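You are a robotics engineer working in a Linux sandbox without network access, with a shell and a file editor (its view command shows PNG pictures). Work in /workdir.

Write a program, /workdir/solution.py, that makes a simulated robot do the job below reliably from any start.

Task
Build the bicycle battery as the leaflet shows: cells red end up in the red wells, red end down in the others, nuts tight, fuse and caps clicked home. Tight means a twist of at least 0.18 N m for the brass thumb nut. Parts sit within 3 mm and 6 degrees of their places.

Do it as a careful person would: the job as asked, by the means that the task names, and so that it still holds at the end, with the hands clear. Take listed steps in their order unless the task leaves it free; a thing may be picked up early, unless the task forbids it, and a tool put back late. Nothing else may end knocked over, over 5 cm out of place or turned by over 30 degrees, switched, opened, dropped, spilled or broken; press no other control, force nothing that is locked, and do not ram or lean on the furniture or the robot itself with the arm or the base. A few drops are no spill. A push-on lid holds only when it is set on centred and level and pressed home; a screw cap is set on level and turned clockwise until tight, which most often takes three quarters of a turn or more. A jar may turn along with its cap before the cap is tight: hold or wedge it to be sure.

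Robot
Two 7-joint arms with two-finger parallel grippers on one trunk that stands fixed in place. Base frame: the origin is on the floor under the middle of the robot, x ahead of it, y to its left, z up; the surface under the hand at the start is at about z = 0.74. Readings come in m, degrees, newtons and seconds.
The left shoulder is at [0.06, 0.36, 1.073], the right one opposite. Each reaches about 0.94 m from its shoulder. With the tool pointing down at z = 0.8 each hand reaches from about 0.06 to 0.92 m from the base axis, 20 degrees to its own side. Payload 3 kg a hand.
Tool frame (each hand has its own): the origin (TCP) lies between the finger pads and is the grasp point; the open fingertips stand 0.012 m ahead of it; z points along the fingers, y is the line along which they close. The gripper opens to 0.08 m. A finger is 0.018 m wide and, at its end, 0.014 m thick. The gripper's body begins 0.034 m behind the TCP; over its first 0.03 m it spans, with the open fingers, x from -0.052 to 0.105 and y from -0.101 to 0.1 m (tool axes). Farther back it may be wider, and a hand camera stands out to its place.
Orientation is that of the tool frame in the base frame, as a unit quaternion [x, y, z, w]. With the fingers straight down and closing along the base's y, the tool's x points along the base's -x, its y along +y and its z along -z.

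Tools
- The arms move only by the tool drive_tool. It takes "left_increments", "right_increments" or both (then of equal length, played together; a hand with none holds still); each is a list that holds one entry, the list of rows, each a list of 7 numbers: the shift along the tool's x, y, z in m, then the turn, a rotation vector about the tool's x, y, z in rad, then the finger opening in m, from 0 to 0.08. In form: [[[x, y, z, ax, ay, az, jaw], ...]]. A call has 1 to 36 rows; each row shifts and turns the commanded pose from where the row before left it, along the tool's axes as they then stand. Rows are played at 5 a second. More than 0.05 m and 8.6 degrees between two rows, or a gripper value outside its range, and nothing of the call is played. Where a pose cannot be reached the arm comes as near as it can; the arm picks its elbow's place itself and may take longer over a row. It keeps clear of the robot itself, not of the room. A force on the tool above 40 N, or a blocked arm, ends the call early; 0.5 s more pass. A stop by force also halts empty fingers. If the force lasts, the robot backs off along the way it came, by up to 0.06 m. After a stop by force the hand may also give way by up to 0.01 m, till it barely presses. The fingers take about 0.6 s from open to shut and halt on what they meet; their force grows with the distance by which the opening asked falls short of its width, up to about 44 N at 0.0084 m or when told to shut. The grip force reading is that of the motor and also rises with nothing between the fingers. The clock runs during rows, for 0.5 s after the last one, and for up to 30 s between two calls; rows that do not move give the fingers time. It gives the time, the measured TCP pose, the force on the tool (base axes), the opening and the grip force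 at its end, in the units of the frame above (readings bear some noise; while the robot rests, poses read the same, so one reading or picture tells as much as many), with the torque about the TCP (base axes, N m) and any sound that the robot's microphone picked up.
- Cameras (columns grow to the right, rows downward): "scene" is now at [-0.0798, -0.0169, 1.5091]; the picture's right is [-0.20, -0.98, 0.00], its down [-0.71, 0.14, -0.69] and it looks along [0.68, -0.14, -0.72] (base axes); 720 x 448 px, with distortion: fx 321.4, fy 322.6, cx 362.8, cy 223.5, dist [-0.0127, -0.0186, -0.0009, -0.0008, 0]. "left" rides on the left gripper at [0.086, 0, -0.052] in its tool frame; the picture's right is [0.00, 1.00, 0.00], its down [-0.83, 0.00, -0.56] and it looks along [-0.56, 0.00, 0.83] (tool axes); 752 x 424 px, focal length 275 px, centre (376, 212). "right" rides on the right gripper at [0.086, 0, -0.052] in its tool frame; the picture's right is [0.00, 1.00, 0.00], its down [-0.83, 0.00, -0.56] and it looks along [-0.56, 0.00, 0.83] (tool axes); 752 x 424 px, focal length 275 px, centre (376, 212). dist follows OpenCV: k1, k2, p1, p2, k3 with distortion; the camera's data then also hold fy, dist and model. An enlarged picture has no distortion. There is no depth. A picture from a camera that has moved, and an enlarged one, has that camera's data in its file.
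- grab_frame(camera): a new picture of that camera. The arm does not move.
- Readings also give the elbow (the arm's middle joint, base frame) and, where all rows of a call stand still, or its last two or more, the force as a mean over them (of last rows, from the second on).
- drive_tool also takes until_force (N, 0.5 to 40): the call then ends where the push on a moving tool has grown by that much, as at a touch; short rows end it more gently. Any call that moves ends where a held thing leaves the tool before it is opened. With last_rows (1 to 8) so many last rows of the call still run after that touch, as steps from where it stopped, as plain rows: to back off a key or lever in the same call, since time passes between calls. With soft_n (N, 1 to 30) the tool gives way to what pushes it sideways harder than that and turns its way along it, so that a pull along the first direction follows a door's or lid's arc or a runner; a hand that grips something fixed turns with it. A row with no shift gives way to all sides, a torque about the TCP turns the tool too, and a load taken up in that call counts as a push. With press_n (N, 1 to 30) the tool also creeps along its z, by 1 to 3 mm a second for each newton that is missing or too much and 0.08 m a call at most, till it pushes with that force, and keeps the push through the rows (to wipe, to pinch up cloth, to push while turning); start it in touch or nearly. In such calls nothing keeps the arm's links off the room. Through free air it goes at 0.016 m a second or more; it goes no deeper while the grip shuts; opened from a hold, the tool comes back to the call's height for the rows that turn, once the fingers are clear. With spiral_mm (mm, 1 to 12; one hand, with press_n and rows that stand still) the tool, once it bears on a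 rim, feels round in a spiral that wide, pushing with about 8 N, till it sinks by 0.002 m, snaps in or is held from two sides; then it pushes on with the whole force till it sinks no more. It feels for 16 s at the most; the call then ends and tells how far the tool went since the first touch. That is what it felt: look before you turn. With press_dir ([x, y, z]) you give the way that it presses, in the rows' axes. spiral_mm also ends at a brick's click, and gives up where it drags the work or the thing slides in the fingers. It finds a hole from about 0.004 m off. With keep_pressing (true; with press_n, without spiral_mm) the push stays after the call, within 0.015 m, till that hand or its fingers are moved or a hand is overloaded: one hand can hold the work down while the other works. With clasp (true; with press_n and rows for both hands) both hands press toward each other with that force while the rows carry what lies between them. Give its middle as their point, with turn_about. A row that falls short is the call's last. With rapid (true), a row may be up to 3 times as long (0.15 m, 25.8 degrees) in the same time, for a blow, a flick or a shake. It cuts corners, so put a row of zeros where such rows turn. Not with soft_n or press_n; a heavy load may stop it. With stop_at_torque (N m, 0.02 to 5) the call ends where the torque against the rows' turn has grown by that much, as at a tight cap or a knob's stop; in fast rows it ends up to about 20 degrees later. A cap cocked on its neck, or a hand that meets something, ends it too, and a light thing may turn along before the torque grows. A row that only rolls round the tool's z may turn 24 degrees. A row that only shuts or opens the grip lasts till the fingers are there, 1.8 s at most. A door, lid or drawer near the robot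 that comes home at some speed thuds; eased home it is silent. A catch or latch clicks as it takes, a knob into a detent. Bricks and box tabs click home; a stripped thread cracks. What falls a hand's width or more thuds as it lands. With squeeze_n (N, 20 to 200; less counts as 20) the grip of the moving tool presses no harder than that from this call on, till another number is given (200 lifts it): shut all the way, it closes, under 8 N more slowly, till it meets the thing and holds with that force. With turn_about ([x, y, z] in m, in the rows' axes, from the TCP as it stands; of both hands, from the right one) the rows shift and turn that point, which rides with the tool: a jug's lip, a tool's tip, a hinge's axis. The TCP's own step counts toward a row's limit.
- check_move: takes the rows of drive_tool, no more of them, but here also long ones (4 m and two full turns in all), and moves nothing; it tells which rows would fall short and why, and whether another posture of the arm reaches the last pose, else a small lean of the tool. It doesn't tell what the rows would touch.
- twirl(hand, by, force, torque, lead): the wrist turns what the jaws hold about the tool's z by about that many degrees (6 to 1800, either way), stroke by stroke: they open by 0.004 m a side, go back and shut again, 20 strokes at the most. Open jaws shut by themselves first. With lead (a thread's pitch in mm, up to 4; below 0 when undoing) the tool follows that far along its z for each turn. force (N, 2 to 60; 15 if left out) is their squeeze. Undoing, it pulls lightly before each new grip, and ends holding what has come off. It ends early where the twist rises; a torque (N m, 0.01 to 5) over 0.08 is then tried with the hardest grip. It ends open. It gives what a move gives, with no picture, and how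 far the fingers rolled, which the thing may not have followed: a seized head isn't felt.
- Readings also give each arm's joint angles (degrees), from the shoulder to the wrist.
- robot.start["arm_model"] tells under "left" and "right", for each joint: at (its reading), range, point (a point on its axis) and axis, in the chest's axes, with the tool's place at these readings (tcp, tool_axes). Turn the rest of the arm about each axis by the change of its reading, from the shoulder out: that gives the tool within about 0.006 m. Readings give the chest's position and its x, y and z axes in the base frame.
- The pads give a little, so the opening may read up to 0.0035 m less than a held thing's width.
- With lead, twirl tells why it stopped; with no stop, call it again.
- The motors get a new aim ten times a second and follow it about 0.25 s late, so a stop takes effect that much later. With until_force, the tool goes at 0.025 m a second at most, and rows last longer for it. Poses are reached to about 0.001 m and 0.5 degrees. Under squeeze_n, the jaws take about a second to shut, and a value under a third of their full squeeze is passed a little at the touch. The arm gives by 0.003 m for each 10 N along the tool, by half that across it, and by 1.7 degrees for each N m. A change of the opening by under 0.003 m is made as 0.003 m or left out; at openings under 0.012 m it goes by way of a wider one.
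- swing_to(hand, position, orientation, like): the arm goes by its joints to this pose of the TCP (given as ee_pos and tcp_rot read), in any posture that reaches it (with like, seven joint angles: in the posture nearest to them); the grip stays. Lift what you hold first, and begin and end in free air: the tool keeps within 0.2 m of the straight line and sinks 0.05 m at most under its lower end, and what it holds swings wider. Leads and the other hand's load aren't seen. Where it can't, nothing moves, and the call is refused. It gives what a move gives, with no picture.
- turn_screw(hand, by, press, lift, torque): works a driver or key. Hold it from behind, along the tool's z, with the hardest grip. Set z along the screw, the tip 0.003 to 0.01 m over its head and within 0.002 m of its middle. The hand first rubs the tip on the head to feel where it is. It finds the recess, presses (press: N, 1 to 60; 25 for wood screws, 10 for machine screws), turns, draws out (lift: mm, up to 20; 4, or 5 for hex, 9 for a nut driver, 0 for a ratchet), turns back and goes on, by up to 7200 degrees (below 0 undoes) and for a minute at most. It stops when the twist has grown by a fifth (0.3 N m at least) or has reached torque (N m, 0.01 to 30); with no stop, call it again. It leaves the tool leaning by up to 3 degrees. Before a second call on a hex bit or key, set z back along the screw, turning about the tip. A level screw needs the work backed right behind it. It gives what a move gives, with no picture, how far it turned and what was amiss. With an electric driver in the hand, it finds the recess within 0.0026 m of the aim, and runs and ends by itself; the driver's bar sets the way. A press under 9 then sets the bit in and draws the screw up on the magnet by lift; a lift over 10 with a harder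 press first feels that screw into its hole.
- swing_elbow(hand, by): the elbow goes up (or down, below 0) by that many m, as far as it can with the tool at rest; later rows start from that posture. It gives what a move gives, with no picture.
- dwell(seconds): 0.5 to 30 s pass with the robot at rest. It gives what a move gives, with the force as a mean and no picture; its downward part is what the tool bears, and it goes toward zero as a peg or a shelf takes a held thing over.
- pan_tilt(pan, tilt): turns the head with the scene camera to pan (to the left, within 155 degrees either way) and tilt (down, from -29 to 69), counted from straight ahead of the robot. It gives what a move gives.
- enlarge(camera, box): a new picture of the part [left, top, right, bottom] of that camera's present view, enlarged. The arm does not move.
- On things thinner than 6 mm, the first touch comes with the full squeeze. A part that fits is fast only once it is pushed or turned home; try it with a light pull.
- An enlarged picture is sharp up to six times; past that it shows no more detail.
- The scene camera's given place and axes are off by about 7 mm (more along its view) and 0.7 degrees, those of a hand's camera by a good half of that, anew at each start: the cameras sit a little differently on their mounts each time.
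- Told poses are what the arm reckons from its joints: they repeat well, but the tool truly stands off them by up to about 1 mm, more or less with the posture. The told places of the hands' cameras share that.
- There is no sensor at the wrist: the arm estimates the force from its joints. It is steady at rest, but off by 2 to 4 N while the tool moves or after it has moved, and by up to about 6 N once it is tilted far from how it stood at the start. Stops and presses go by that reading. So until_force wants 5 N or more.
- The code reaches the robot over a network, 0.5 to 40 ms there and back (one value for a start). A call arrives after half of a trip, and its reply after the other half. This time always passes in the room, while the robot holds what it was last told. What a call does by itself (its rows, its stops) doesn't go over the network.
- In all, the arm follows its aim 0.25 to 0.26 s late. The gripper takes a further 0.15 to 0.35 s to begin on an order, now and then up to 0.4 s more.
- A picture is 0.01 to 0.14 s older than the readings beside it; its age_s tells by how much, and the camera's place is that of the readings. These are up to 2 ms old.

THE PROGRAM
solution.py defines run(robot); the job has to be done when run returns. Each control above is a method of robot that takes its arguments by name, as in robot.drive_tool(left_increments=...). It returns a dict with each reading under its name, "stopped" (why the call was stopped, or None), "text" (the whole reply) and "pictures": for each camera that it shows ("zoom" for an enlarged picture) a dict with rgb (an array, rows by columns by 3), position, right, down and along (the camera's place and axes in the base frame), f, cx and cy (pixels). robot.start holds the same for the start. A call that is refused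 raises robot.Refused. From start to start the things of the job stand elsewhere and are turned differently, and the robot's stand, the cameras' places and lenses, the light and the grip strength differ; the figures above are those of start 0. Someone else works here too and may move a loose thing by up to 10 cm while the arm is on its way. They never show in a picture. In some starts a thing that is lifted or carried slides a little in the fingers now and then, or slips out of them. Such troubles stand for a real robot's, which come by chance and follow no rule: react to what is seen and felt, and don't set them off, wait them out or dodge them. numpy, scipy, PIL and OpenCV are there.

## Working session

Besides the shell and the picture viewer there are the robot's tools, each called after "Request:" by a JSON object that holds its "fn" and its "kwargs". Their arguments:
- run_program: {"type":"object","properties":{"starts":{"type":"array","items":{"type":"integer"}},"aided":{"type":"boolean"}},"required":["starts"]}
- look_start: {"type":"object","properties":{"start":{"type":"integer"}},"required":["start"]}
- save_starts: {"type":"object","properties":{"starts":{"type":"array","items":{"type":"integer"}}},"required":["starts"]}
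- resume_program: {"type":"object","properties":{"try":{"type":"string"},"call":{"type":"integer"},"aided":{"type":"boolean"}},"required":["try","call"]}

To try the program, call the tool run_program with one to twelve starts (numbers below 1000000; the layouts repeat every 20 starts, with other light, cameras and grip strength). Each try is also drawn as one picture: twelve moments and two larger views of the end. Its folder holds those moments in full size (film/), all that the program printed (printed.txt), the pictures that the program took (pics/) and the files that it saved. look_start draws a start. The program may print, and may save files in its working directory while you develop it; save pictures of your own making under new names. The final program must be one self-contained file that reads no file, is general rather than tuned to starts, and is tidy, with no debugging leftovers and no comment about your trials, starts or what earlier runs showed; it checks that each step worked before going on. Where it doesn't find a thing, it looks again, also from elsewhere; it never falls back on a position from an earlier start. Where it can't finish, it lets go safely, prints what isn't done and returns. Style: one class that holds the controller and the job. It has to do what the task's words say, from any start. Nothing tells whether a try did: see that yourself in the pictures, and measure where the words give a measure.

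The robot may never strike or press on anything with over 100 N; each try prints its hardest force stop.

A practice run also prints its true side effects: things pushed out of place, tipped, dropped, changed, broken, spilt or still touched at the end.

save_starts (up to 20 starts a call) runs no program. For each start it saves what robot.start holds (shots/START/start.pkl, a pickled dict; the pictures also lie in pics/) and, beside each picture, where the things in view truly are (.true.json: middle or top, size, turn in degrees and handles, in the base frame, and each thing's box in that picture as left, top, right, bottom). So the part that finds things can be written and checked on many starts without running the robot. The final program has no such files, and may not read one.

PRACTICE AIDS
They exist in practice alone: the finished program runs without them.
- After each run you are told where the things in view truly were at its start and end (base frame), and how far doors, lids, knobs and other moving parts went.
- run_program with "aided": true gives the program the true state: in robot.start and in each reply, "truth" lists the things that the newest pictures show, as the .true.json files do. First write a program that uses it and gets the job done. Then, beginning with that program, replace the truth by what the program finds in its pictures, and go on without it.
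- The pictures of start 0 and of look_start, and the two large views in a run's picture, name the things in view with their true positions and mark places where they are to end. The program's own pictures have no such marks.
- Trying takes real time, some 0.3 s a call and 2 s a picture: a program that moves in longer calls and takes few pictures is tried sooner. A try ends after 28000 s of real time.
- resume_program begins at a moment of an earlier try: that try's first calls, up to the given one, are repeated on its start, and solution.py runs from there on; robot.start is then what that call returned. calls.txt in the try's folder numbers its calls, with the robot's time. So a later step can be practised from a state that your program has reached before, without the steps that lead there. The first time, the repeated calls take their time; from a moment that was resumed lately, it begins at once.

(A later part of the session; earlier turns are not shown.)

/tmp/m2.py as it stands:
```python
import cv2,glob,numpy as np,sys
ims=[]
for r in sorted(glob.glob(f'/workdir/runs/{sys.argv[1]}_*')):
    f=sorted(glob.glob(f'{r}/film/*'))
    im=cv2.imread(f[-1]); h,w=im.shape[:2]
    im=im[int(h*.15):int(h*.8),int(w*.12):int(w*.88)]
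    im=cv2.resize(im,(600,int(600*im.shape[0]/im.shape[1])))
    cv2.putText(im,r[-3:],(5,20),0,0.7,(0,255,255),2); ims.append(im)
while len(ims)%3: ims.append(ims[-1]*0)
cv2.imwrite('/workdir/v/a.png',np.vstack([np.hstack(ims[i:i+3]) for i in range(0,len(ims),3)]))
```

Request:
{"fn": "run_program", "kwargs": {"starts": [216,218,219,221,222,223,224,225,227,230,232,233]}}

```text
start 216: the program ran to its end; ended at 1144 s after 704 calls; force stops 0; side effects: none; picture: runs/071_start216/film.png
truly, at the start (base frame, m): battery base middle [0.668, 0.007, 0.801], turned -98.0 degrees; lithium cell middle [0.612, 0.195, 0.78], turned -95.0 degrees; lithium cell middle [0.625, 0.332, 0.78], turned -95.0 degrees; lithium cell middle [0.667, 0.236, 0.78], turned -95.0 degrees; lithium cell middle [0.621, 0.287, 0.78], turned -95.0 degrees; lithium cell middle [0.662, 0.19, 0.78], turned -95.0 degrees; lithium cell middle [0.675, 0.328, 0.78], turned -95.0 degrees; lithium cell middle [0.617, 0.241, 0.78], turned -95.0 degrees; lithium cell middle [0.658, 0.144, 0.78], turned -95.0 degrees; lithium cell middle [0.671, 0.282, 0.78], turned -95.0 degrees; lithium cell middle [0.608, 0.149, 0.78], turned -95.0 degrees; cell holder middle [0.444, -0.377, 0.763], turned 116.0 degrees; contact board middle [0.643, -0.368, 0.752], turned 12.0 degrees; battery cover middle [0.706, -0.216, 0.797], turned 99.0 degrees; spacer tube middle [0.531, 0.018, 0.758], turned 161.0 degrees; spacer tube middle [0.493, 0.009, 0.758], turned -147.0 degrees
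truly, at the end (base frame, m): battery base middle [0.667, 0.007, 0.801], turned -97.0 degrees; lithium cell middle [0.651, -0.015, 0.783], turned -131.0 degrees; cell holder middle [0.667, 0.007, 0.812], turned -97.0 degrees; contact board middle [0.667, 0.007, 0.826], turned -97.0 degrees; battery cover middle [0.667, 0.007, 0.805], turned 83.0 degrees; blade fuse middle [0.667, 0.007, 0.837], turned 83.0 degrees; brass thumb nut middle [0.676, 0.081, 0.861], turned 4.0 degrees; brass thumb nut middle [0.657, -0.066, 0.861], turned 157.0 degrees; socket cap middle [0.67, 0.028, 0.862], turned -126.0 degrees; socket cap middle [0.664, -0.014, 0.862], turned -152.0 degrees
red cell: it slipped out of the fingers
board: it slipped out of the fingers
The battery is built.

start 218: the program ran to its end; ended at 1146 s after 706 calls; force stops 0; side effects: none; picture: runs/071_start218/film.png
truly, at the start (base frame, m): battery base middle [0.698, -0.156, 0.801], turned -160.0 degrees; lithium cell middle [0.714, 0.066, 0.78], turned -82.0 degrees; lithium cell middle [0.695, 0.203, 0.78], turned -82.0 degrees; lithium cell middle [0.757, 0.119, 0.78], turned -82.0 degrees; lithium cell middle [0.701, 0.157, 0.78], turned -82.0 degrees; lithium cell middle [0.764, 0.073, 0.78], turned -82.0 degrees; lithium cell middle [0.744, 0.21, 0.78], turned -82.0 degrees; lithium cell middle [0.708, 0.112, 0.78], turned -82.0 degrees; lithium cell middle [0.77, 0.028, 0.78], turned -82.0 degrees; lithium cell middle [0.751, 0.164, 0.78], turned -82.0 degrees; lithium cell middle [0.721, 0.021, 0.78], turned -82.0 degrees; cell holder middle [0.475, -0.361, 0.759], turned 81.0 degrees; contact board middle [0.59, -0.366, 0.765], turned -82.0 degrees;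 battery cover middle [0.751, -0.353, 0.797], turned 107.0 degrees; spacer tube middle [0.54, 0.253, 0.758], turned -162.0 degrees; spacer tube middle [0.581, 0.033, 0.758], turned -29.0 degrees
truly, at the end (base frame, m): battery base middle [0.697, -0.16, 0.801], turned -161.0 degrees; lithium cell middle [0.74, -0.132, 0.783], turned -80.0 degrees; lithium cell middle [0.646, -0.165, 0.783], turned 30.0 degrees; lithium cell middle [0.669, -0.157, 0.783], turned -79.0 degrees; lithium cell middle [0.693, -0.149, 0.783], turned -106.0 degrees; lithium cell middle [0.716, -0.14, 0.783], turned -92.0 degrees; cell holder middle [0.698, -0.16, 0.812], turned 19.0 degrees; contact board middle [0.697, -0.16, 0.826], turned 19.0 degrees; battery cover middle [0.697, -0.161, 0.805], turned -161.0 degrees; blade fuse middle [0.698, -0.16, 0.837], turned -161.0 degrees; brass thumb nut middle [0.627, -0.184, 0.861], turned -56.0 degrees; brass thumb nut middle [0.767, -0.137, 0.861], turned 33.0 degrees; socket cap middle [0.678, -0.168, 0.862], turned 177.0 degrees; socket cap middle [0.717, -0.154, 0.862], turned 156.0 degrees
The battery is built.

start 219: the program ran to its end; ended at 1469 s after 790 calls; force stops 0; side effects: none; picture: runs/071_start219/film.png
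truly, at the start (base frame, m): battery base middle [0.549, -0.014, 0.801], turned 89.0 degrees; lithium cell middle [0.6, 0.188, 0.78], turned -58.0 degrees; lithium cell middle [0.528, 0.305, 0.78], turned -58.0 degrees; lithium cell middle [0.619, 0.253, 0.78], turned -58.0 degrees; lithium cell middle [0.552, 0.266, 0.78], turned -58.0 degrees; lithium cell middle [0.643, 0.214, 0.78], turned -58.0 degrees; lithium cell middle [0.571, 0.332, 0.78], turned -58.0 degrees; lithium cell middle [0.576, 0.227, 0.78], turned -58.0 degrees; lithium cell middle [0.667, 0.175, 0.78], turned -58.0 degrees; lithium cell middle [0.595, 0.293, 0.78], turned -58.0 degrees; lithium cell middle [0.625, 0.149, 0.78], turned -58.0 degrees; cell holder middle [0.349, -0.255, 0.746], turned 87.0 degrees; contact board middle [0.518, -0.299, 0.765], turned -48.0 degrees; battery cover middle [0.712, -0.288, 0.797], turned 157.0 degrees; spacer tube middle [0.508, 0.439, 0.758], turned -94.0 degrees; spacer tube middle [0.56, 0.401, 0.758], turned -80.0 degrees
truly, at the end (base frame, m): battery base middle [0.546, -0.017, 0.801], turned 90.0 degrees; battery cover middle [0.546, -0.017, 0.805], turned -90.0 degrees; brass thumb nut middle [0.546, -0.091, 0.861], turned -34.0 degrees; brass thumb nut middle [0.546, 0.057, 0.861], turned -91.0 degrees; socket cap middle [0.546, 0.004, 0.862], turned 170.0 degrees; socket cap middle [0.546, -0.038, 0.862], turned -76.0 degrees
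nut: it had to be pushed into the open
nut: something is in the way
nut: it slipped out of the fingers
The battery is built.

start 221: the program ran to its end; ended at 1250 s after 720 calls; force stops 0; side effects: none; picture: runs/071_start221/film.png
truly, at the start (base frame, m): battery base middle [0.604, -0.139, 0.801], turned 137.0 degrees; lithium cell middle [0.5, 0.152, 0.78], turned -87.0 degrees; lithium cell middle [0.494, 0.29, 0.78], turned -87.0 degrees; lithium cell middle [0.548, 0.2, 0.78], turned -87.0 degrees; lithium cell middle [0.496, 0.244, 0.78], turned -87.0 degrees; lithium cell middle [0.55, 0.154, 0.78], turned -87.0 degrees; lithium cell middle [0.544, 0.292, 0.78], turned -87.0 degrees; lithium cell middle [0.498, 0.198, 0.78], turned -87.0 degrees; lithium cell middle [0.552, 0.109, 0.78], turned -87.0 degrees; lithium cell middle [0.546, 0.246, 0.78], turned -87.0 degrees; lithium cell middle [0.502, 0.106, 0.78], turned -87.0 degrees; cell holder middle [0.434, -0.351, 0.763], turned 87.0 degrees; contact board middle [0.52, -0.362, 0.765], turned -87.0 degrees; battery cover middle [0.762, -0.435, 0.797], turned 8.0 degrees; spacer tube middle [0.688, 0.078, 0.758], turned -155.0 degrees; spacer tube middle [0.371, -0.1, 0.758], turned 148.0 degrees
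truly, at the end (base frame, m): battery base middle [0.601, -0.141, 0.801], turned 136.0 degrees; battery cover middle [0.6, -0.141, 0.805], turned -44.0 degrees; brass thumb nut middle [0.547, -0.09, 0.861], turned -37.0 degrees; brass thumb nut middle [0.654, -0.192, 0.861], turned -7.0 degrees; socket cap middle [0.585, -0.126, 0.862], turned -74.0 degrees; socket cap middle [0.615, -0.155, 0.862], turned 115.0 degrees
The battery is built.

start 222: the program ran to its end; ended at 1216 s after 747 calls; force stops 0; side effects: none; picture: runs/071_start222/film.png
truly, at the start (base frame, m): battery base middle [0.551, -0.151, 0.801], turned -72.0 degrees; lithium cell middle [0.509, 0.07, 0.78], turned -98.0 degrees; lithium cell middle [0.528, 0.207, 0.78], turned -98.0 degrees; lithium cell middle [0.565, 0.109, 0.78], turned -98.0 degrees; lithium cell middle [0.521, 0.161, 0.78], turned -98.0 degrees; lithium cell middle [0.558, 0.063, 0.78], turned -98.0 degrees; lithium cell middle [0.577, 0.2, 0.78], turned -98.0 degrees; lithium cell middle [0.515, 0.116, 0.78], turned -98.0 degrees; lithium cell middle [0.552, 0.018, 0.78], turned -98.0 degrees; lithium cell middle [0.571, 0.155, 0.78], turned -98.0 degrees; lithium cell middle [0.503, 0.025, 0.78], turned -98.0 degrees; cell holder middle [0.398, -0.489, 0.758], turned -55.0 degrees; contact board middle [0.531, -0.439, 0.765], turned -95.0 degrees; battery cover middle [0.647, -0.39, 0.797], turned -102.0 degrees; spacer tube middle [0.679, 0.217, 0.758], turned -134.0 degrees; spacer tube middle [0.429, -0.036, 0.758], turned 83.0 degrees
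truly, at the end (base frame, m): battery base middle [0.548, -0.151, 0.801], turned -74.0 degrees; battery cover middle [0.548, -0.15, 0.805], turned -74.0 degrees; brass thumb nut middle [0.568, -0.222, 0.861], turned -16.0 degrees; brass thumb nut middle [0.528, -0.08, 0.861], turned -168.0 degrees; socket cap middle [0.554, -0.171, 0.862], turned 133.0 degrees; socket cap middle [0.542, -0.13, 0.862], turned -114.0 degrees
red cell: it slipped out of the fingers
nut: it slipped out of the fingers
The battery is built.

start 223: the program ran to its end; ended at 1183 s after 717 calls; force stops 0; side effects: none; picture: runs/071_start223/film.png
truly, at the start (base frame, m): battery base middle [0.684, 0.065, 0.801], turned -107.0 degrees; lithium cell middle [0.555, 0.273, 0.78], turned -107.0 degrees; lithium cell middle [0.595, 0.405, 0.78], turned -107.0 degrees; lithium cell middle [0.616, 0.302, 0.78], turned -107.0 degrees; lithium cell middle [0.582, 0.361, 0.78], turned -107.0 degrees; lithium cell middle [0.602, 0.258, 0.78], turned -107.0 degrees; lithium cell middle [0.643, 0.39, 0.78], turned -107.0 degrees; lithium cell middle [0.568, 0.317, 0.78], turned -107.0 degrees; lithium cell middle [0.589, 0.214, 0.78], turned -107.0 degrees; lithium cell middle [0.629, 0.346, 0.78], turned -107.0 degrees; lithium cell middle [0.541, 0.229, 0.78], turned -107.0 degrees; cell holder middle [0.494, 0.04, 0.761], turned -18.0 degrees; contact board middle [0.511, -0.2, 0.765], turned -90.0 degrees; battery cover middle [0.663, -0.176, 0.797], turned 101.0 degrees; spacer tube middle [0.414, 0.131, 0.758], turned 0.0 degrees; spacer tube middle [0.495, 0.489, 0.758], turned 111.0 degrees
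truly, at the end (base frame, m): battery base middle [0.678, 0.067, 0.801], turned -108.0 degrees; battery cover middle [0.678, 0.067, 0.805], turned 72.0 degrees; brass thumb nut middle [0.656, -0.004, 0.861], turned 123.0 degrees; brass thumb nut middle [0.701, 0.137, 0.861], turned -77.0 degrees; socket cap middle [0.671, 0.047, 0.862], turned 68.0 degrees; socket cap middle [0.684, 0.087, 0.862], turned -19.0 degrees
blue cell: it slipped out of the fingers
cover: it slipped out of the fingers
nut: it is not where it was seen
The battery is built.

start 224: the program ran to its end; ended at 1582 s after 834 calls; force stops 0; side effects: none; picture: runs/071_start224/film.png
truly, at the start (base frame, m): battery base middle [0.637, -0.082, 0.801], turned -135.0 degrees; lithium cell middle [0.621, 0.172, 0.78], turned -86.0 degrees; lithium cell middle [0.612, 0.31, 0.78], turned -86.0 degrees; lithium cell middle [0.668, 0.221, 0.78], turned -86.0 degrees; lithium cell middle [0.615, 0.264, 0.78], turned -86.0 degrees; lithium cell middle [0.671, 0.175, 0.78], turned -86.0 degrees; lithium cell middle [0.662, 0.313, 0.78], turned -86.0 degrees; lithium cell middle [0.618, 0.218, 0.78], turned -86.0 degrees; lithium cell middle [0.674, 0.129, 0.78], turned -86.0 degrees; lithium cell middle [0.665, 0.267, 0.78], turned -86.0 degrees; lithium cell middle [0.624, 0.126, 0.78], turned -86.0 degrees; cell holder middle [0.449, -0.385, 0.751], turned -94.0 degrees; contact board middle [0.584, -0.346, 0.765], turned -92.0 degrees; battery cover middle [0.823, -0.314, 0.797], turned 4.0 degrees; spacer tube middle [0.699, 0.066, 0.758], turned 92.0 degrees; spacer tube middle [0.549, 0.163, 0.758], turned -39.0 degrees
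truly, at the end (base frame, m): battery base middle [0.637, -0.083, 0.801], turned -135.0 degrees; lithium cell middle [0.629, -0.11, 0.783], turned -28.0 degrees; lithium cell middle [0.682, -0.056, 0.783], turned -176.0 degrees; lithium cell middle [0.664, -0.039, 0.783], turned -41.0 degrees; lithium cell middle [0.611, -0.127, 0.783], turned -19.0 degrees; lithium cell middle [0.664, -0.074, 0.783], turned -131.0 degrees; lithium cell middle [0.646, -0.091, 0.783], turned -116.0 degrees; lithium cell middle [0.629, -0.074, 0.783], turned -71.0 degrees; lithium cell middle [0.646, -0.056, 0.783], turned -86.0 degrees; lithium cell middle [0.593, -0.11, 0.783], turned -132.0 degrees; lithium cell middle [0.611, -0.092, 0.783], turned -131.0 degrees; cell holder middle [0.54, -0.321, 0.76], turned -93.0 degrees; contact board middle [0.59, -0.347, 0.765], turned -93.0 degrees; battery cover middle [0.823, -0.314, 0.797], turned 4.0 degrees; spacer tube middle [0.689, -0.03, 0.788], turned 110.0 degrees; spacer tube middle [0.585, -0.135, 0.788], turned -98.0 degrees
blue cell: it slipped out of the fingers
blue cell: it slipped out of the fingers
blue cell: it slipped out of the fingers
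blue cell: it slipped out of the fingers
holder: it slipped out of the fingers
holder: something is in the way
holder: it had to be pushed into the open
holder: something is in the way
holder: something is in the way
holder: it had to be pushed into the open
holder: it had to be pushed into the open
holder: something is in the way
holder: something is in the way
holder: something is in the way
holder: something is in the way
holder: it had to be pushed into the open
holder: something is in the way
holder: it had to be pushed into the open
holder: something is in the way
holder: something is in the way
holder: something is in the way
Not done: 1 x holder, 1 x board, 1 x fuse, 1 x cover, 2 x nut, 2 x cap

start 225: the program ran to its end; ended at 1062 s after 661 calls; force stops 0; side effects: none; picture: runs/071_start225/film.png
truly, at the start (base frame, m): 
truly, at the end (base frame, m): battery base middle [0.67, -0.097, 0.801], turned -177.0 degrees; lithium cell middle [0.62, -0.087, 0.783], turned -16.0 degrees; lithium cell middle [0.67, -0.085, 0.783], turned -60.0 degrees; lithium cell middle [0.645, -0.086, 0.783], turned -106.0 degrees; lithium cell middle [0.695, -0.084, 0.783], turned -105.0 degrees; lithium cell middle [0.72, -0.082, 0.783], turned -91.0 degrees; cell holder middle [0.67, -0.097, 0.812], turned -178.0 degrees; contact board middle [0.67, -0.097, 0.826], turned 2.0 degrees; battery cover middle [0.67, -0.097, 0.805], turned -177.0 degrees; blade fuse middle [0.671, -0.097, 0.837], turned 2.0 degrees; brass thumb nut middle [0.596, -0.101, 0.861], turned 2.0 degrees; brass thumb nut middle [0.744, -0.094, 0.861], turned -16.0 degrees; socket cap middle [0.691, -0.096, 0.862], turned -58.0 degrees; socket cap middle [0.649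, -0.098, 0.862], turned 140.0 degrees
The battery is built.

start 227: the program ran to its end; ended at 1170 s after 682 calls; force stops 0; side effects: none; picture: runs/071_start227/film.png
truly, at the start (base frame, m): battery base middle [0.536, -0.008, 0.801], turned -173.0 degrees; lithium cell middle [0.462, 0.162, 0.78], turned -90.0 degrees; lithium cell middle [0.461, 0.3, 0.78], turned -90.0 degrees; lithium cell middle [0.512, 0.209, 0.78], turned -90.0 degrees; lithium cell middle [0.461, 0.254, 0.78], turned -90.0 degrees; lithium cell middle [0.512, 0.163, 0.78], turned -90.0 degrees; lithium cell middle [0.511, 0.301, 0.78], turned -90.0 degrees; lithium cell middle [0.462, 0.208, 0.78], turned -90.0 degrees; lithium cell middle [0.512, 0.117, 0.78], turned -90.0 degrees; lithium cell middle [0.511, 0.255, 0.78], turned -90.0 degrees; lithium cell middle [0.462, 0.116, 0.78], turned -90.0 degrees; cell holder middle [0.346, -0.287, 0.763], turned 63.0 degrees; contact board middle [0.44, -0.416, 0.754], turned 66.0 degrees; battery cover middle [0.565, -0.208, 0.797], turned -89.0 degrees; spacer tube middle [0.349, 0.183, 0.758], turned -26.0 degrees; spacer tube middle [0.632, 0.276, 0.758], turned 62.0 degrees
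truly, at the end (base frame, m): battery base middle [0.537, -0.011, 0.801], turned -173.0 degrees; lithium cell middle [0.513, -0.027, 0.783], turned -67.0 degrees; lithium cell middle [0.588, -0.018, 0.783], turned -69.0 degrees; lithium cell middle [0.488, -0.03, 0.783], turned -68.0 degrees; lithium cell middle [0.563, -0.02, 0.783], turned -23.0 degrees; lithium cell middle [0.539, -0.024, 0.783], turned -97.0 degrees; cell holder middle [0.537, -0.012, 0.812], turned -173.0 degrees; contact board middle [0.537, -0.011, 0.826], turned 7.0 degrees; battery cover middle [0.537, -0.012, 0.805], turned 7.0 degrees; spacer tube middle [0.463, -0.021, 0.788], turned 9.0 degrees; blade fuse middle [0.537, -0.011, 0.837], turned 7.0 degrees; brass thumb nut middle [0.463, -0.02, 0.861], turned -51.0 degrees; brass thumb nut middle [0.61, -0.003, 0.861], turned -57.0 degrees; socket cap middle [0.517, -0.014, 0.862], turned 30.0 degrees; socket cap middle [0.558, -0.009, 0.862], turned 53.0 degrees
The battery is built.

start 230: the program ran to its end; ended at 1129 s after 662 calls; force stops 0; side effects: none; picture: runs/071_start230/film.png
truly, at the start (base frame, m): battery base middle [0.56, -0.004, 0.801], turned 100.0 degrees; lithium cell middle [0.504, 0.227, 0.78], turned -95.0 degrees; lithium cell middle [0.517, 0.365, 0.78], turned -95.0 degrees; lithium cell middle [0.558, 0.268, 0.78], turned -95.0 degrees; lithium cell middle [0.513, 0.319, 0.78], turned -95.0 degrees; lithium cell middle [0.554, 0.223, 0.78], turned -95.0 degrees; lithium cell middle [0.567, 0.36, 0.78], turned -95.0 degrees; lithium cell middle [0.509, 0.273, 0.78], turned -95.0 degrees; lithium cell middle [0.55, 0.177, 0.78], turned -95.0 degrees; lithium cell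 middle [0.563, 0.314, 0.78], turned -95.0 degrees; lithium cell middle [0.5, 0.182, 0.78], turned -95.0 degrees; cell holder middle [0.465, -0.367, 0.762], turned -112.0 degrees; contact board middle [0.666, -0.001, 0.748], turned -96.0 degrees; battery cover middle [0.758, -0.255, 0.797], turned -105.0 degrees; spacer tube middle [0.437, 0.379, 0.758], turned 128.0 degrees; spacer tube middle [0.368, 0.304, 0.758], turned -18.0 degrees
truly, at the end (base frame, m): battery base middle [0.563, -0.002, 0.801], turned 90.0 degrees; battery cover middle [0.564, -0.002, 0.805], turned -90.0 degrees; brass thumb nut middle [0.563, 0.072, 0.861], turned 61.0 degrees; brass thumb nut middle [0.564, -0.076, 0.861], turned -17.0 degrees; socket cap middle [0.564, -0.023, 0.862], turned 93.0 degrees; socket cap middle [0.564, 0.019, 0.862], turned 131.0 degrees
cap: it is not where it was seen
The battery is built.

start 232: the program ran to its end; ended at 1120 s after 672 calls; force stops 0; side effects: none; picture: runs/071_start232/film.png
truly, at the start (base frame, m): battery base middle [0.586, -0.131, 0.801], turned 49.0 degrees; lithium cell middle [0.611, 0.129, 0.78], turned -112.0 degrees; lithium cell middle [0.662, 0.258, 0.78], turned -112.0 degrees; lithium cell middle [0.674, 0.154, 0.78], turned -112.0 degrees; lithium cell middle [0.645, 0.215, 0.78], turned -112.0 degrees; lithium cell middle [0.657, 0.111, 0.78], turned -112.0 degrees; lithium cell middle [0.708, 0.239, 0.78], turned -112.0 degrees; lithium cell middle [0.628, 0.172, 0.78], turned -112.0 degrees; lithium cell middle [0.64, 0.068, 0.78], turned -112.0 degrees; lithium cell middle [0.691, 0.196, 0.78], turned -112.0 degrees; lithium cell middle [0.594, 0.087, 0.78], turned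 -112.0 degrees; cell holder middle [0.402, -0.378, 0.746], turned 96.0 degrees; contact board middle [0.561, -0.35, 0.765], turned -90.0 degrees; battery cover middle [0.653, -0.425, 0.797], turned -86.0 degrees; spacer tube middle [0.476, -0.06, 0.758], turned 99.0 degrees; spacer tube middle [0.433, 0.144, 0.758], turned -49.0 degrees
truly, at the end (base frame, m): battery base middle [0.583, -0.131, 0.801], turned 49.0 degrees; lithium cell middle [0.606, -0.085, 0.783], turned -137.0 degrees; lithium cell middle [0.59, -0.104, 0.783], turned -167.0 degrees; lithium cell middle [0.541, -0.161, 0.783], turned 178.0 degrees; lithium cell middle [0.558, -0.142, 0.783], turned -107.0 degrees; lithium cell middle [0.574, -0.124, 0.783], turned -122.0 degrees; cell holder middle [0.583, -0.131, 0.812], turned -131.0 degrees; contact board middle [0.583, -0.131, 0.826], turned -131.0 degrees; battery cover middle [0.582, -0.131, 0.805], turned 49.0 degrees; blade fuse middle [0.584, -0.131, 0.837], turned -131.0 degrees; brass thumb nut middle [0.631, -0.075, 0.861], turned -13.0 degrees; brass thumb nut middle [0.535, -0.187, 0.861], turned -106.0 degrees; socket cap middle [0.596, -0.115, 0.862], turned -9.0 degrees; socket cap middle [0.569, -0.147, 0.862], turned 122.0 degrees
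holder: it is not where it was seen
fuse: it had to be pushed into the open
The battery is built.

start 233: the program ran to its end; ended at 1050 s after 642 calls; force stops 0; side effects: none; picture: runs/071_start233/film.png
truly, at the start (base frame, m): 
truly, at the end (base frame, m): battery base middle [0.616, -0.009, 0.801], turned 19.0 degrees; lithium cell middle [0.564, -0.013, 0.783], turned -57.0 degrees; lithium cell middle [0.636, 0.01, 0.783], turned -59.0 degrees; lithium cell middle [0.588, -0.005, 0.783], turned -57.0 degrees; lithium cell middle [0.612, 0.002, 0.783], turned -102.0 degrees; lithium cell middle [0.66, 0.018, 0.783], turned -71.0 degrees; cell holder middle [0.616, -0.009, 0.812], turned -162.0 degrees; contact board middle [0.616, -0.009, 0.826], turned -162.0 degrees; battery cover middle [0.616, -0.009, 0.805], turned 18.0 degrees; blade fuse middle [0.617, -0.009, 0.837], turned 18.0 degrees; brass thumb nut middle [0.686, 0.015, 0.861], turned -9.0 degrees; brass thumb nut middle [0.546, -0.032, 0.861], turned -80.0 degrees; socket cap middle [0.596, -0.015, 0.862], turned -18.0 degrees; socket cap middle [0.636, -0.002, 0.862], turned 75.0 degrees
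The battery is built.
```

```bash
cd /workdir; cmp solution.py /tmp/solution_071.py && echo same; ls runs/071_start224/pics | grep png | awk -F_ '$1>430' | tr '\n' ' '
```

```text
same
436_zoom.png 438_zoom.png 440_zoom.png 443_zoom.png 446_zoom.png 447_zoom.png 449_zoom.png 455_zoom.png 459_zoom.png 462_zoom.png 465_zoom.png 472_left.png 473_zoom.png 474_zoom.png 475_zoom.png 476_zoom.png 477_zoom.png 478_zoom.png 482_right.png 483_zoom.png 484_zoom.png 485_zoom.png 486_zoom.png 487_zoom.png 488_zoom.png 490_zoom.png 491_zoom.png 493_zoom.png 495_zoom.png 501_left.png 502_zoom.png 503_zoom.png 504_zoom.png 505_zoom.png 506_zoom.png 507_zoom.png 512_right.png 513_zoom.png 514_zoom.png 515_zoom.png 516_zoom.png 517_zoom.png 518_zoom.png 520_zoom.png 528_left.png 529_zoom.png 530_zoom.png 531_zoom.png 532_zoom.png 533_zoom.png 534_zoom.png 537_right.png 538_zoom.png 539_zoom.png 540_zoom.png 541_zoom.png 542_zoom.png 543_zoom.png 546_zoom.png 549_zoom.png 554_left.png 555_zoom.png 556_zoom.png 557_zoom.png 558_zoom.png 559_zoom.png 560_zoom.png 563_right.png 564_zoom.png 565_zoom.png 566_zoom.png 567_zoom.png 568_zoom.png 569_zoom.png 572_zoom.png 574_zoom.png 579_left.png 580_zoom.png 581_zoom.png 582_zoom.png 583_zoom.png 584_zoom.png 585_zoom.png 588_right.png 589_zoom.png 590_zoom.png 591_zoom.png 592_zoom.png 593_zoom.png 594_zoom.png 596_zoom.png 604_left.png 605_zoom.png 606_zoom.png 607_zoom.png 608_zoom.png 609_zoom.png 610_zoom.png 615_right.png 616_zoom.png 617_zoom.png 618_zoom.png 619_zoom.png 620_zoom.png 621_zoom.png 623_zoom.png 631_left.png 632_zoom.png 633_zoom.png 634_zoom.png 635_zoom.png 636_zoom.png 637_zoom.png 640_right.png 641_zoom.png 642_zoom.png 643_zoom.png 644_zoom.png 645_zoom.png 646_zoom.png 649_zoom.png 652_zoom.png 657_left.png 658_zoom.png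 659_zoom.png 660_zoom.png 661_zoom.png 662_zoom.png 663_zoom.png 666_right.png 667_zoom.png 668_zoom.png 669_zoom.png 670_zoom.png 671_zoom.png 672_zoom.png 674_zoom.png 677_zoom.png 682_left.png 683_zoom.png 684_zoom.png 685_zoom.png 686_zoom.png 687_zoom.png 688_zoom.png 691_right.png 692_zoom.png 693_zoom.png 694_zoom.png 695_zoom.png 696_zoom.png 697_zoom.png 699_zoom.png 702_zoom.png 708_left.png 709_zoom.png 710_zoom.png 711_zoom.png 712_zoom.png 713_zoom.png 714_zoom.png 717_right.png 718_zoom.png 719_zoom.png 720_zoom.png 721_zoom.png 722_zoom.png 723_zoom.png 725_zoom.png 727_zoom.png 732_left.png 733_zoom.png 734_zoom.png 735_zoom.png 736_zoom.png 737_zoom.png 738_zoom.png 741_right.png 742_zoom.png 743_zoom.png 744_zoom.png 745_zoom.png 746_zoom.png 747_zoom.png 750_zoom.png 757_left.png 758_zoom.png 759_zoom.png 760_zoom.png 761_zoom.png 762_zoom.png 763_zoom.png 766_right.png 767_zoom.png 768_zoom.png 769_zoom.png 770_zoom.png 771_zoom.png 772_zoom.png 774_zoom.png 777_zoom.png 779_zoom.png 784_left.png 785_zoom.png 786_zoom.png 787_zoom.png 788_zoom.png 789_zoom.png 790_zoom.png 793_right.png 794_zoom.png 795_zoom.png 796_zoom.png 797_zoom.png 798_zoom.png 799_zoom.png 801_zoom.png 809_left.png 810_zoom.png 811_zoom.png 812_zoom.png 813_zoom.png 814_zoom.png 815_zoom.png 818_right.png 819_zoom.png 820_zoom.png 821_zoom.png 822_zoom.png 823_zoom.png 824_zoom.png 826_zoom.png 828_zoom.png 830_zoom.png 835_left.png 836_zoom.png 837_zoom.png 838_zoom.png 839_zoom.png 840_zoom.png 841_zoom.png 844_right.png 845_zoom.png 846_zoom.png 847_zoom.png 848_zoom.png 849_zoom.png 850_zoom.png 855_zoom.png 857_zoom.png 862_left.png 863_zoom.png 864_zoom.png 865_zoom.png 866_zoom.png 867_zoom.png 868_zoom.png 871_right.png 872_zoom.png 873_zoom.png 874_zoom.png 875_zoom.png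 876_zoom.png 877_zoom.png 879_zoom.png 881_zoom.png 884_zoom.png 887_zoom.png 
```

View /workdir/runs/071_start224/film.png

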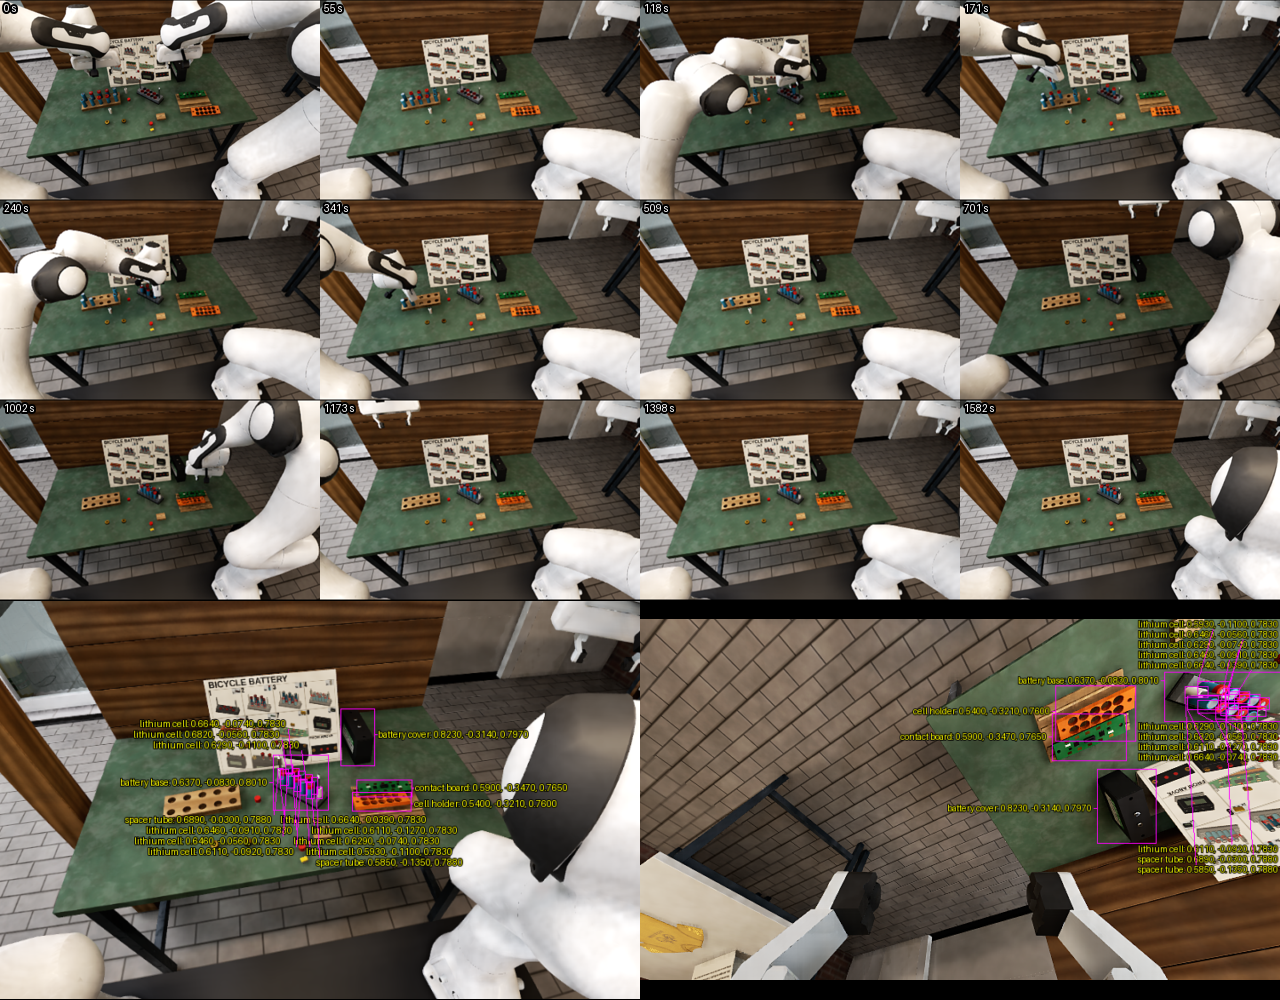

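```bash
cd /workdir && python3 /tmp/m2.py 071 && cp v/a.png v/ends.png && cat > /tmp/m3.py <<'E'
import cv2,glob,numpy as np
ims=[]
for r in sorted(glob.glob('/workdir/runs/071_*')):
    best=(-1,None,None)
    for f in sorted(glob.glob(r+'/pics/*_zoom.png')):
        n=int(f.split('/')[-1].split('_')[0])
        if not 240<n<480: continue
        im=cv2.imread(f); h=cv2.cvtColor(cv2.resize(im,(188,106)),cv2.COLOR_BGR2HSV).astype(int)
        sat=(h[...,1]>90)&(h[...,2]>50)
        blue=(sat&(h[...,0]>92)&(h[...,0]<120)).mean(); red=(sat&((h[...,0]<5)|(h[...,0]>172))).mean(); orange=(sat&(h[...,1]>170)&(h[...,0]>6)&(h[...,0]<18)).mean()
        s=min(blue,red*2,0.02)*min(orange,0.08)
        if s>best[0]: best=(s,im,n)
    im=cv2.resize(best[1],(600,338)); cv2.putText(im,f'{r[-3:]} #{best[2]}',(5,20),0,0.7,(0,255,255),2); ims.append(im)
cv2.imwrite('/workdir/v/a.png',np.vstack([np.hstack(ims[i:i+3]) for i in range(0,len(ims),3)]))
E
python3 /tmp/m3.py; grep -n "^WELLS" -A2 solution.py; grep -n "#" solution.py | grep -viE "# -{5,}" | cut -c1-150
```

```text
328:WELLS = [(PITCH * (a - 2), PITCH * (b - 0.5), (a + b) % 2 == 0) for a in range(5) for b in range(2)]
329-
330-SHAPE = {
303:EYE = (86, 0, -52)  # the camera's place in the tool frame
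351:# The leaflet's steps: each part with its seat in the base's frame. A "red cell" is one that is to
352:# stand red end up, a "blue cell" one that is to stand red end down.
362:# How a part is handled. height: the grasp point over its underside; play: the room around it in
363:# the open jaws; slack: how much higher it may be taken; entry: how far over its seat it first
364:# meets the battery; drop: how far over its seat it may be let go; lean: how far the tool may lean
365:# at the seat; aside: how far it is held to the side so that the camera sees the battery; push: the
366:# force in N with which it is set on.
381:# By how much a part may be tipped when it is left on the table. A flat one then drops onto a face.
412:        # On its side it is taken by both posts, between the fingers' corners.
437:# Ranges of hue, saturation and brightness, with the table's green brought to TABLE_COLOUR.
453:# A way in which a thing may be found: its pose over a point of the table, the turns to try, how
454:# uncertain that pose is, the spots at which it shows colours (after "no": doesn't show them), and
455:# how much a match counts.
458:SLOTTED = (6, 6, 0.1, 0.1, 0.1, 10)  # a fuse that stands with its blades in a block
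495:# What is found by one list of looks is taken out of the pictures before the next is tried.
928:CLEAR = 885.0  # over this height there is nothing on the table but the leaflet
934:TIGHT = 0.21  # N m, with a margin
935:TRIES = 20  # for one step
936:FEW = 40  # a fit to fewer edge points than this says little
937:MARGINS = {20: 0, 10: 1, 5: 3, 2: 8}  # room around the hand, and the cost of having no more
```

View /workdir/v/ends.png

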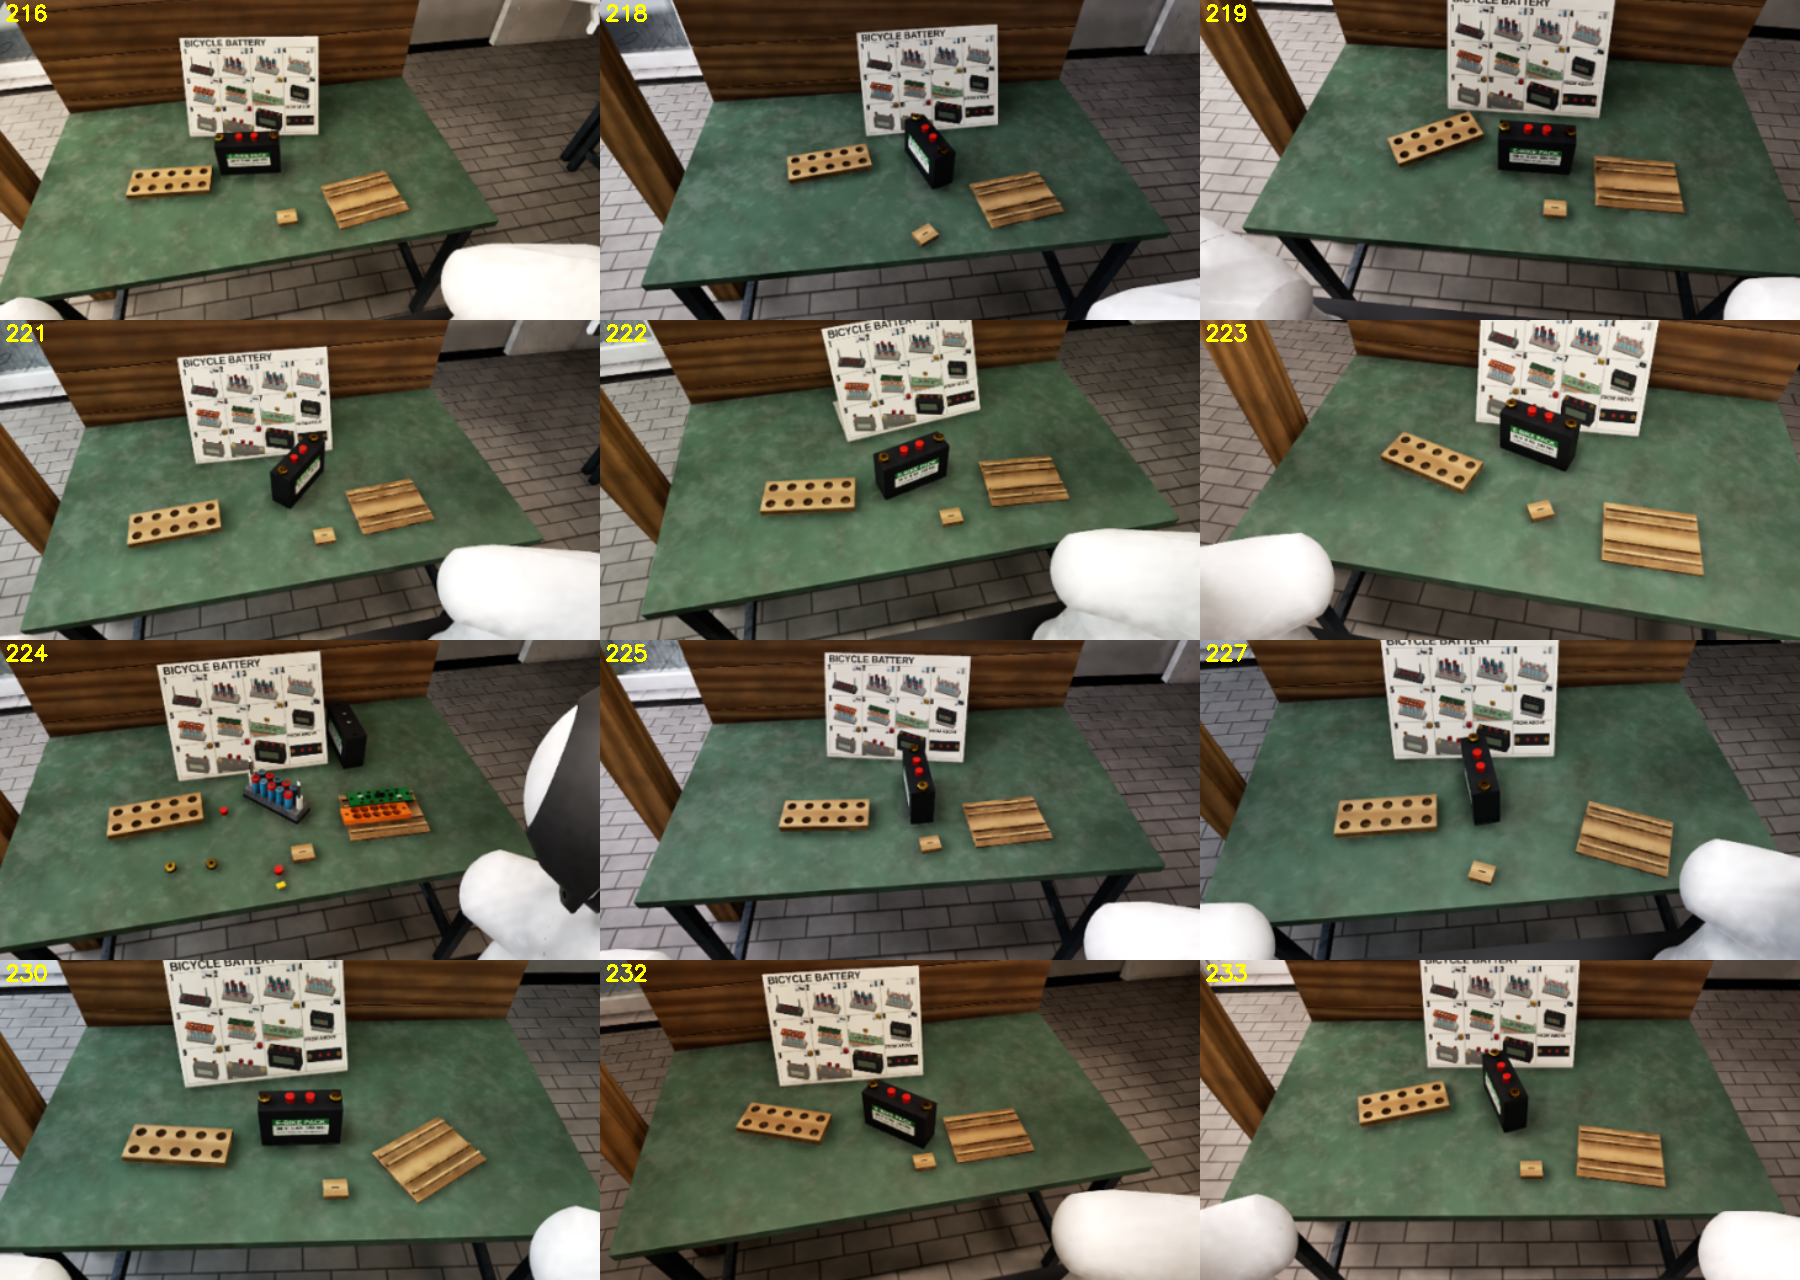

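View /workdir/v/a.png

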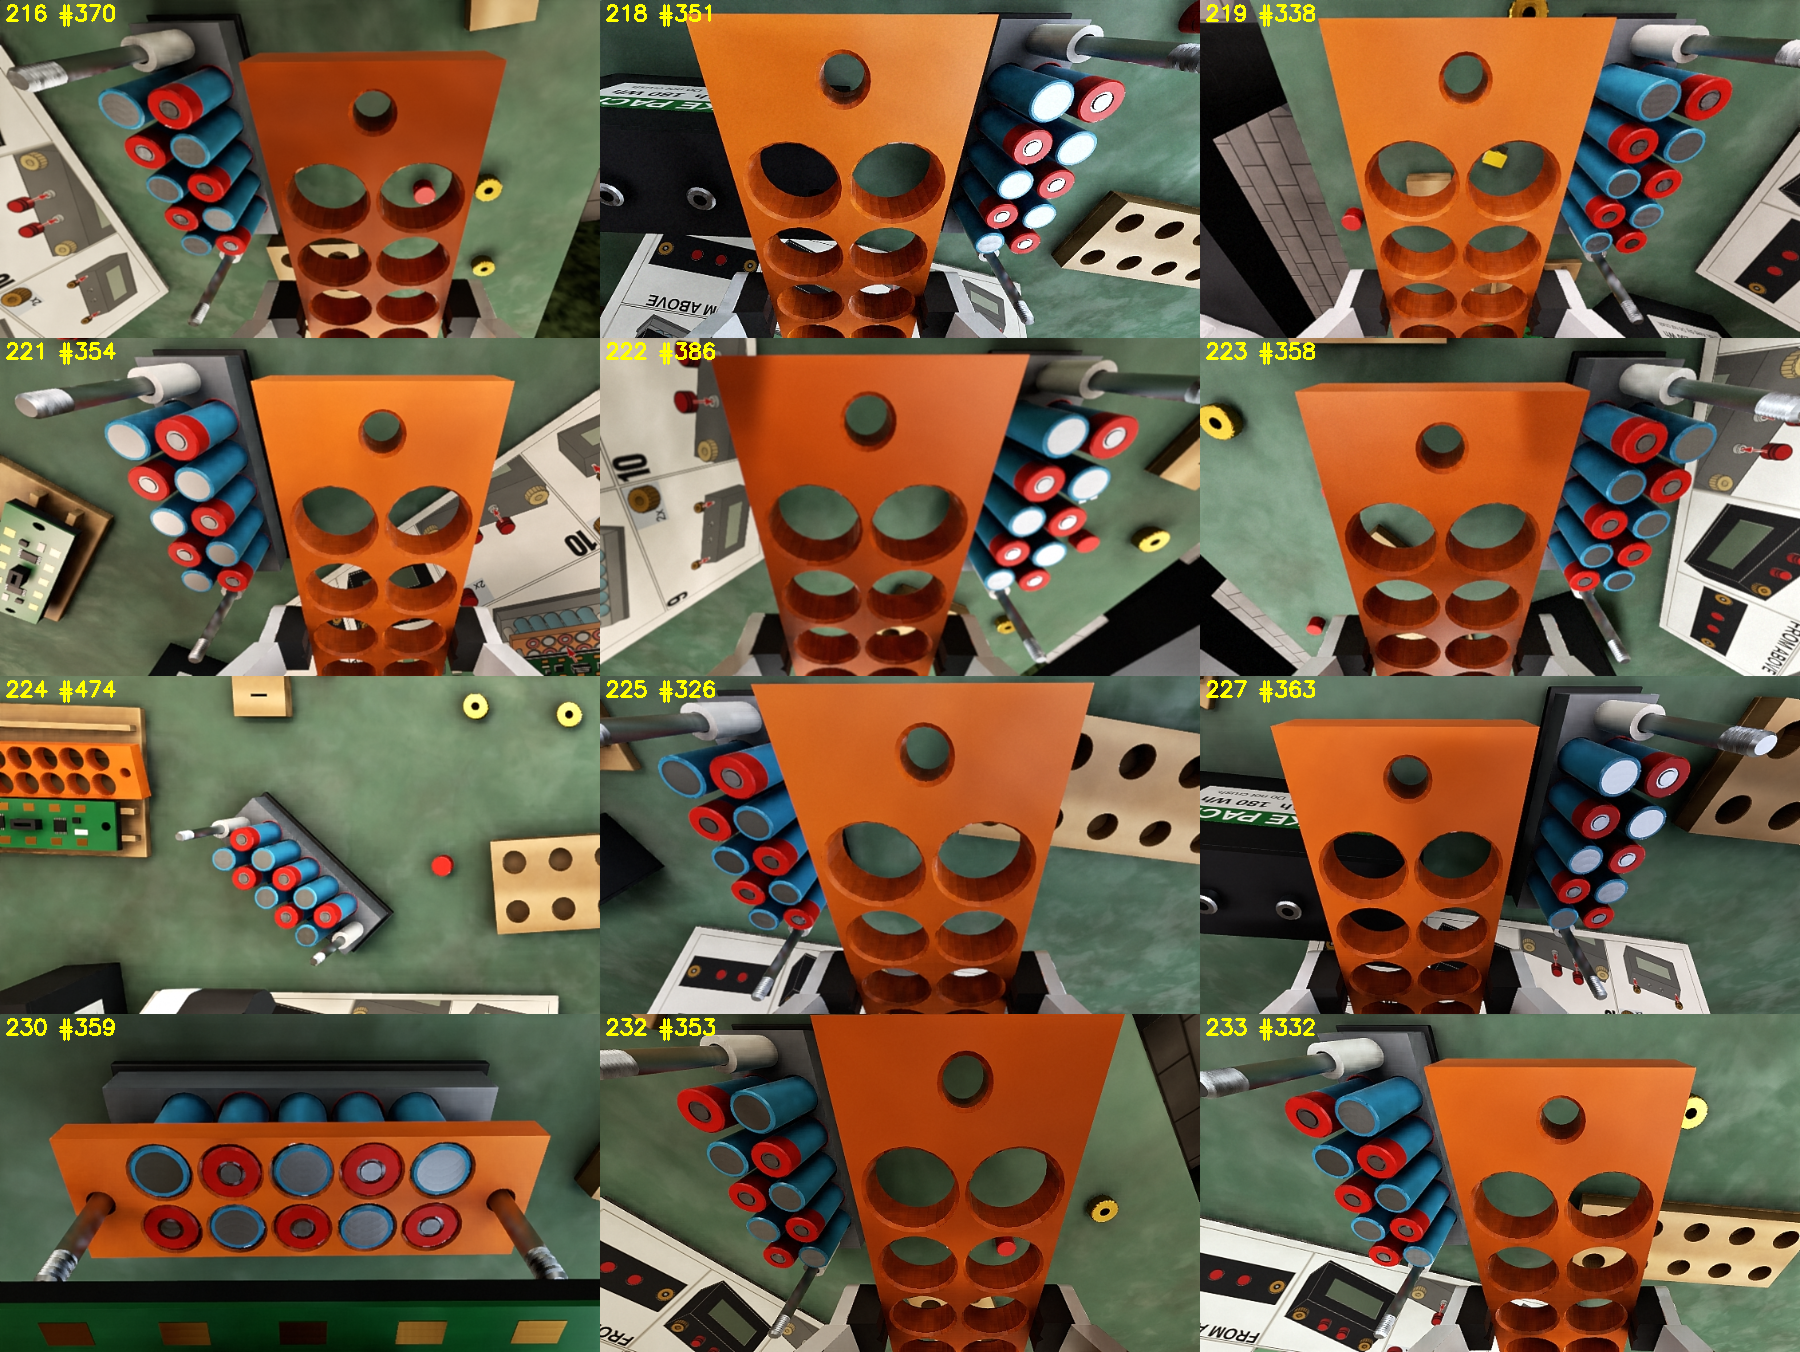

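```bash
cd /workdir && cat > /tmp/m4.py <<'E'
import cv2,glob,numpy as np,json
base={216:(.668,.007),218:(.698,-.156),219:(.549,-.014),221:(.604,-.139),222:(.551,-.151),223:(.684,.065),224:(.637,-.082),225:(.668,-.096),227:(.536,-.008),230:(.56,-.004),232:(.586,-.131),233:(.611,-.008)}
out=[]
for s,(x,y) in base.items():
    c=[]
    for f in sorted(glob.glob(f'runs/071_start{s}/pics/*_zoom.png')):
        n=int(f.split('/')[-1].split('_')[0])
        if 88<n<150:
            im=cv2.imread(f); h=cv2.cvtColor(cv2.resize(im,(188,106)),cv2.COLOR_BGR2HSV).astype(int)
            wood=((h[...,0]>8)&(h[...,0]<25)&(h[...,1]>60)&(h[...,2]>90)).mean()
            grey=((h[...,1]<45)&(h[...,2]>35)&(h[...,2]<150))[:60].mean()
            c.append((grey-2*wood,n,im))
    _,n,im=max(c,key=lambda t:t[0]); im=cv2.resize(im,(600,338)); cv2.putText(im,f'{s} #{n}',(5,20),0,0.7,(0,255,255),2); out.append(im)
f=sorted(glob.glob('runs/071_start230/film/*')); out+=[cv2.resize(cv2.imread(g),(600,338)) for g in (f[0],f[1],f[-1])]
cv2.imwrite('v/a.png',np.vstack([np.hstack(out[i:i+3]) for i in range(0,len(out),3)]))
E
python3 /tmp/m4.py
```

```text
(no output)
```

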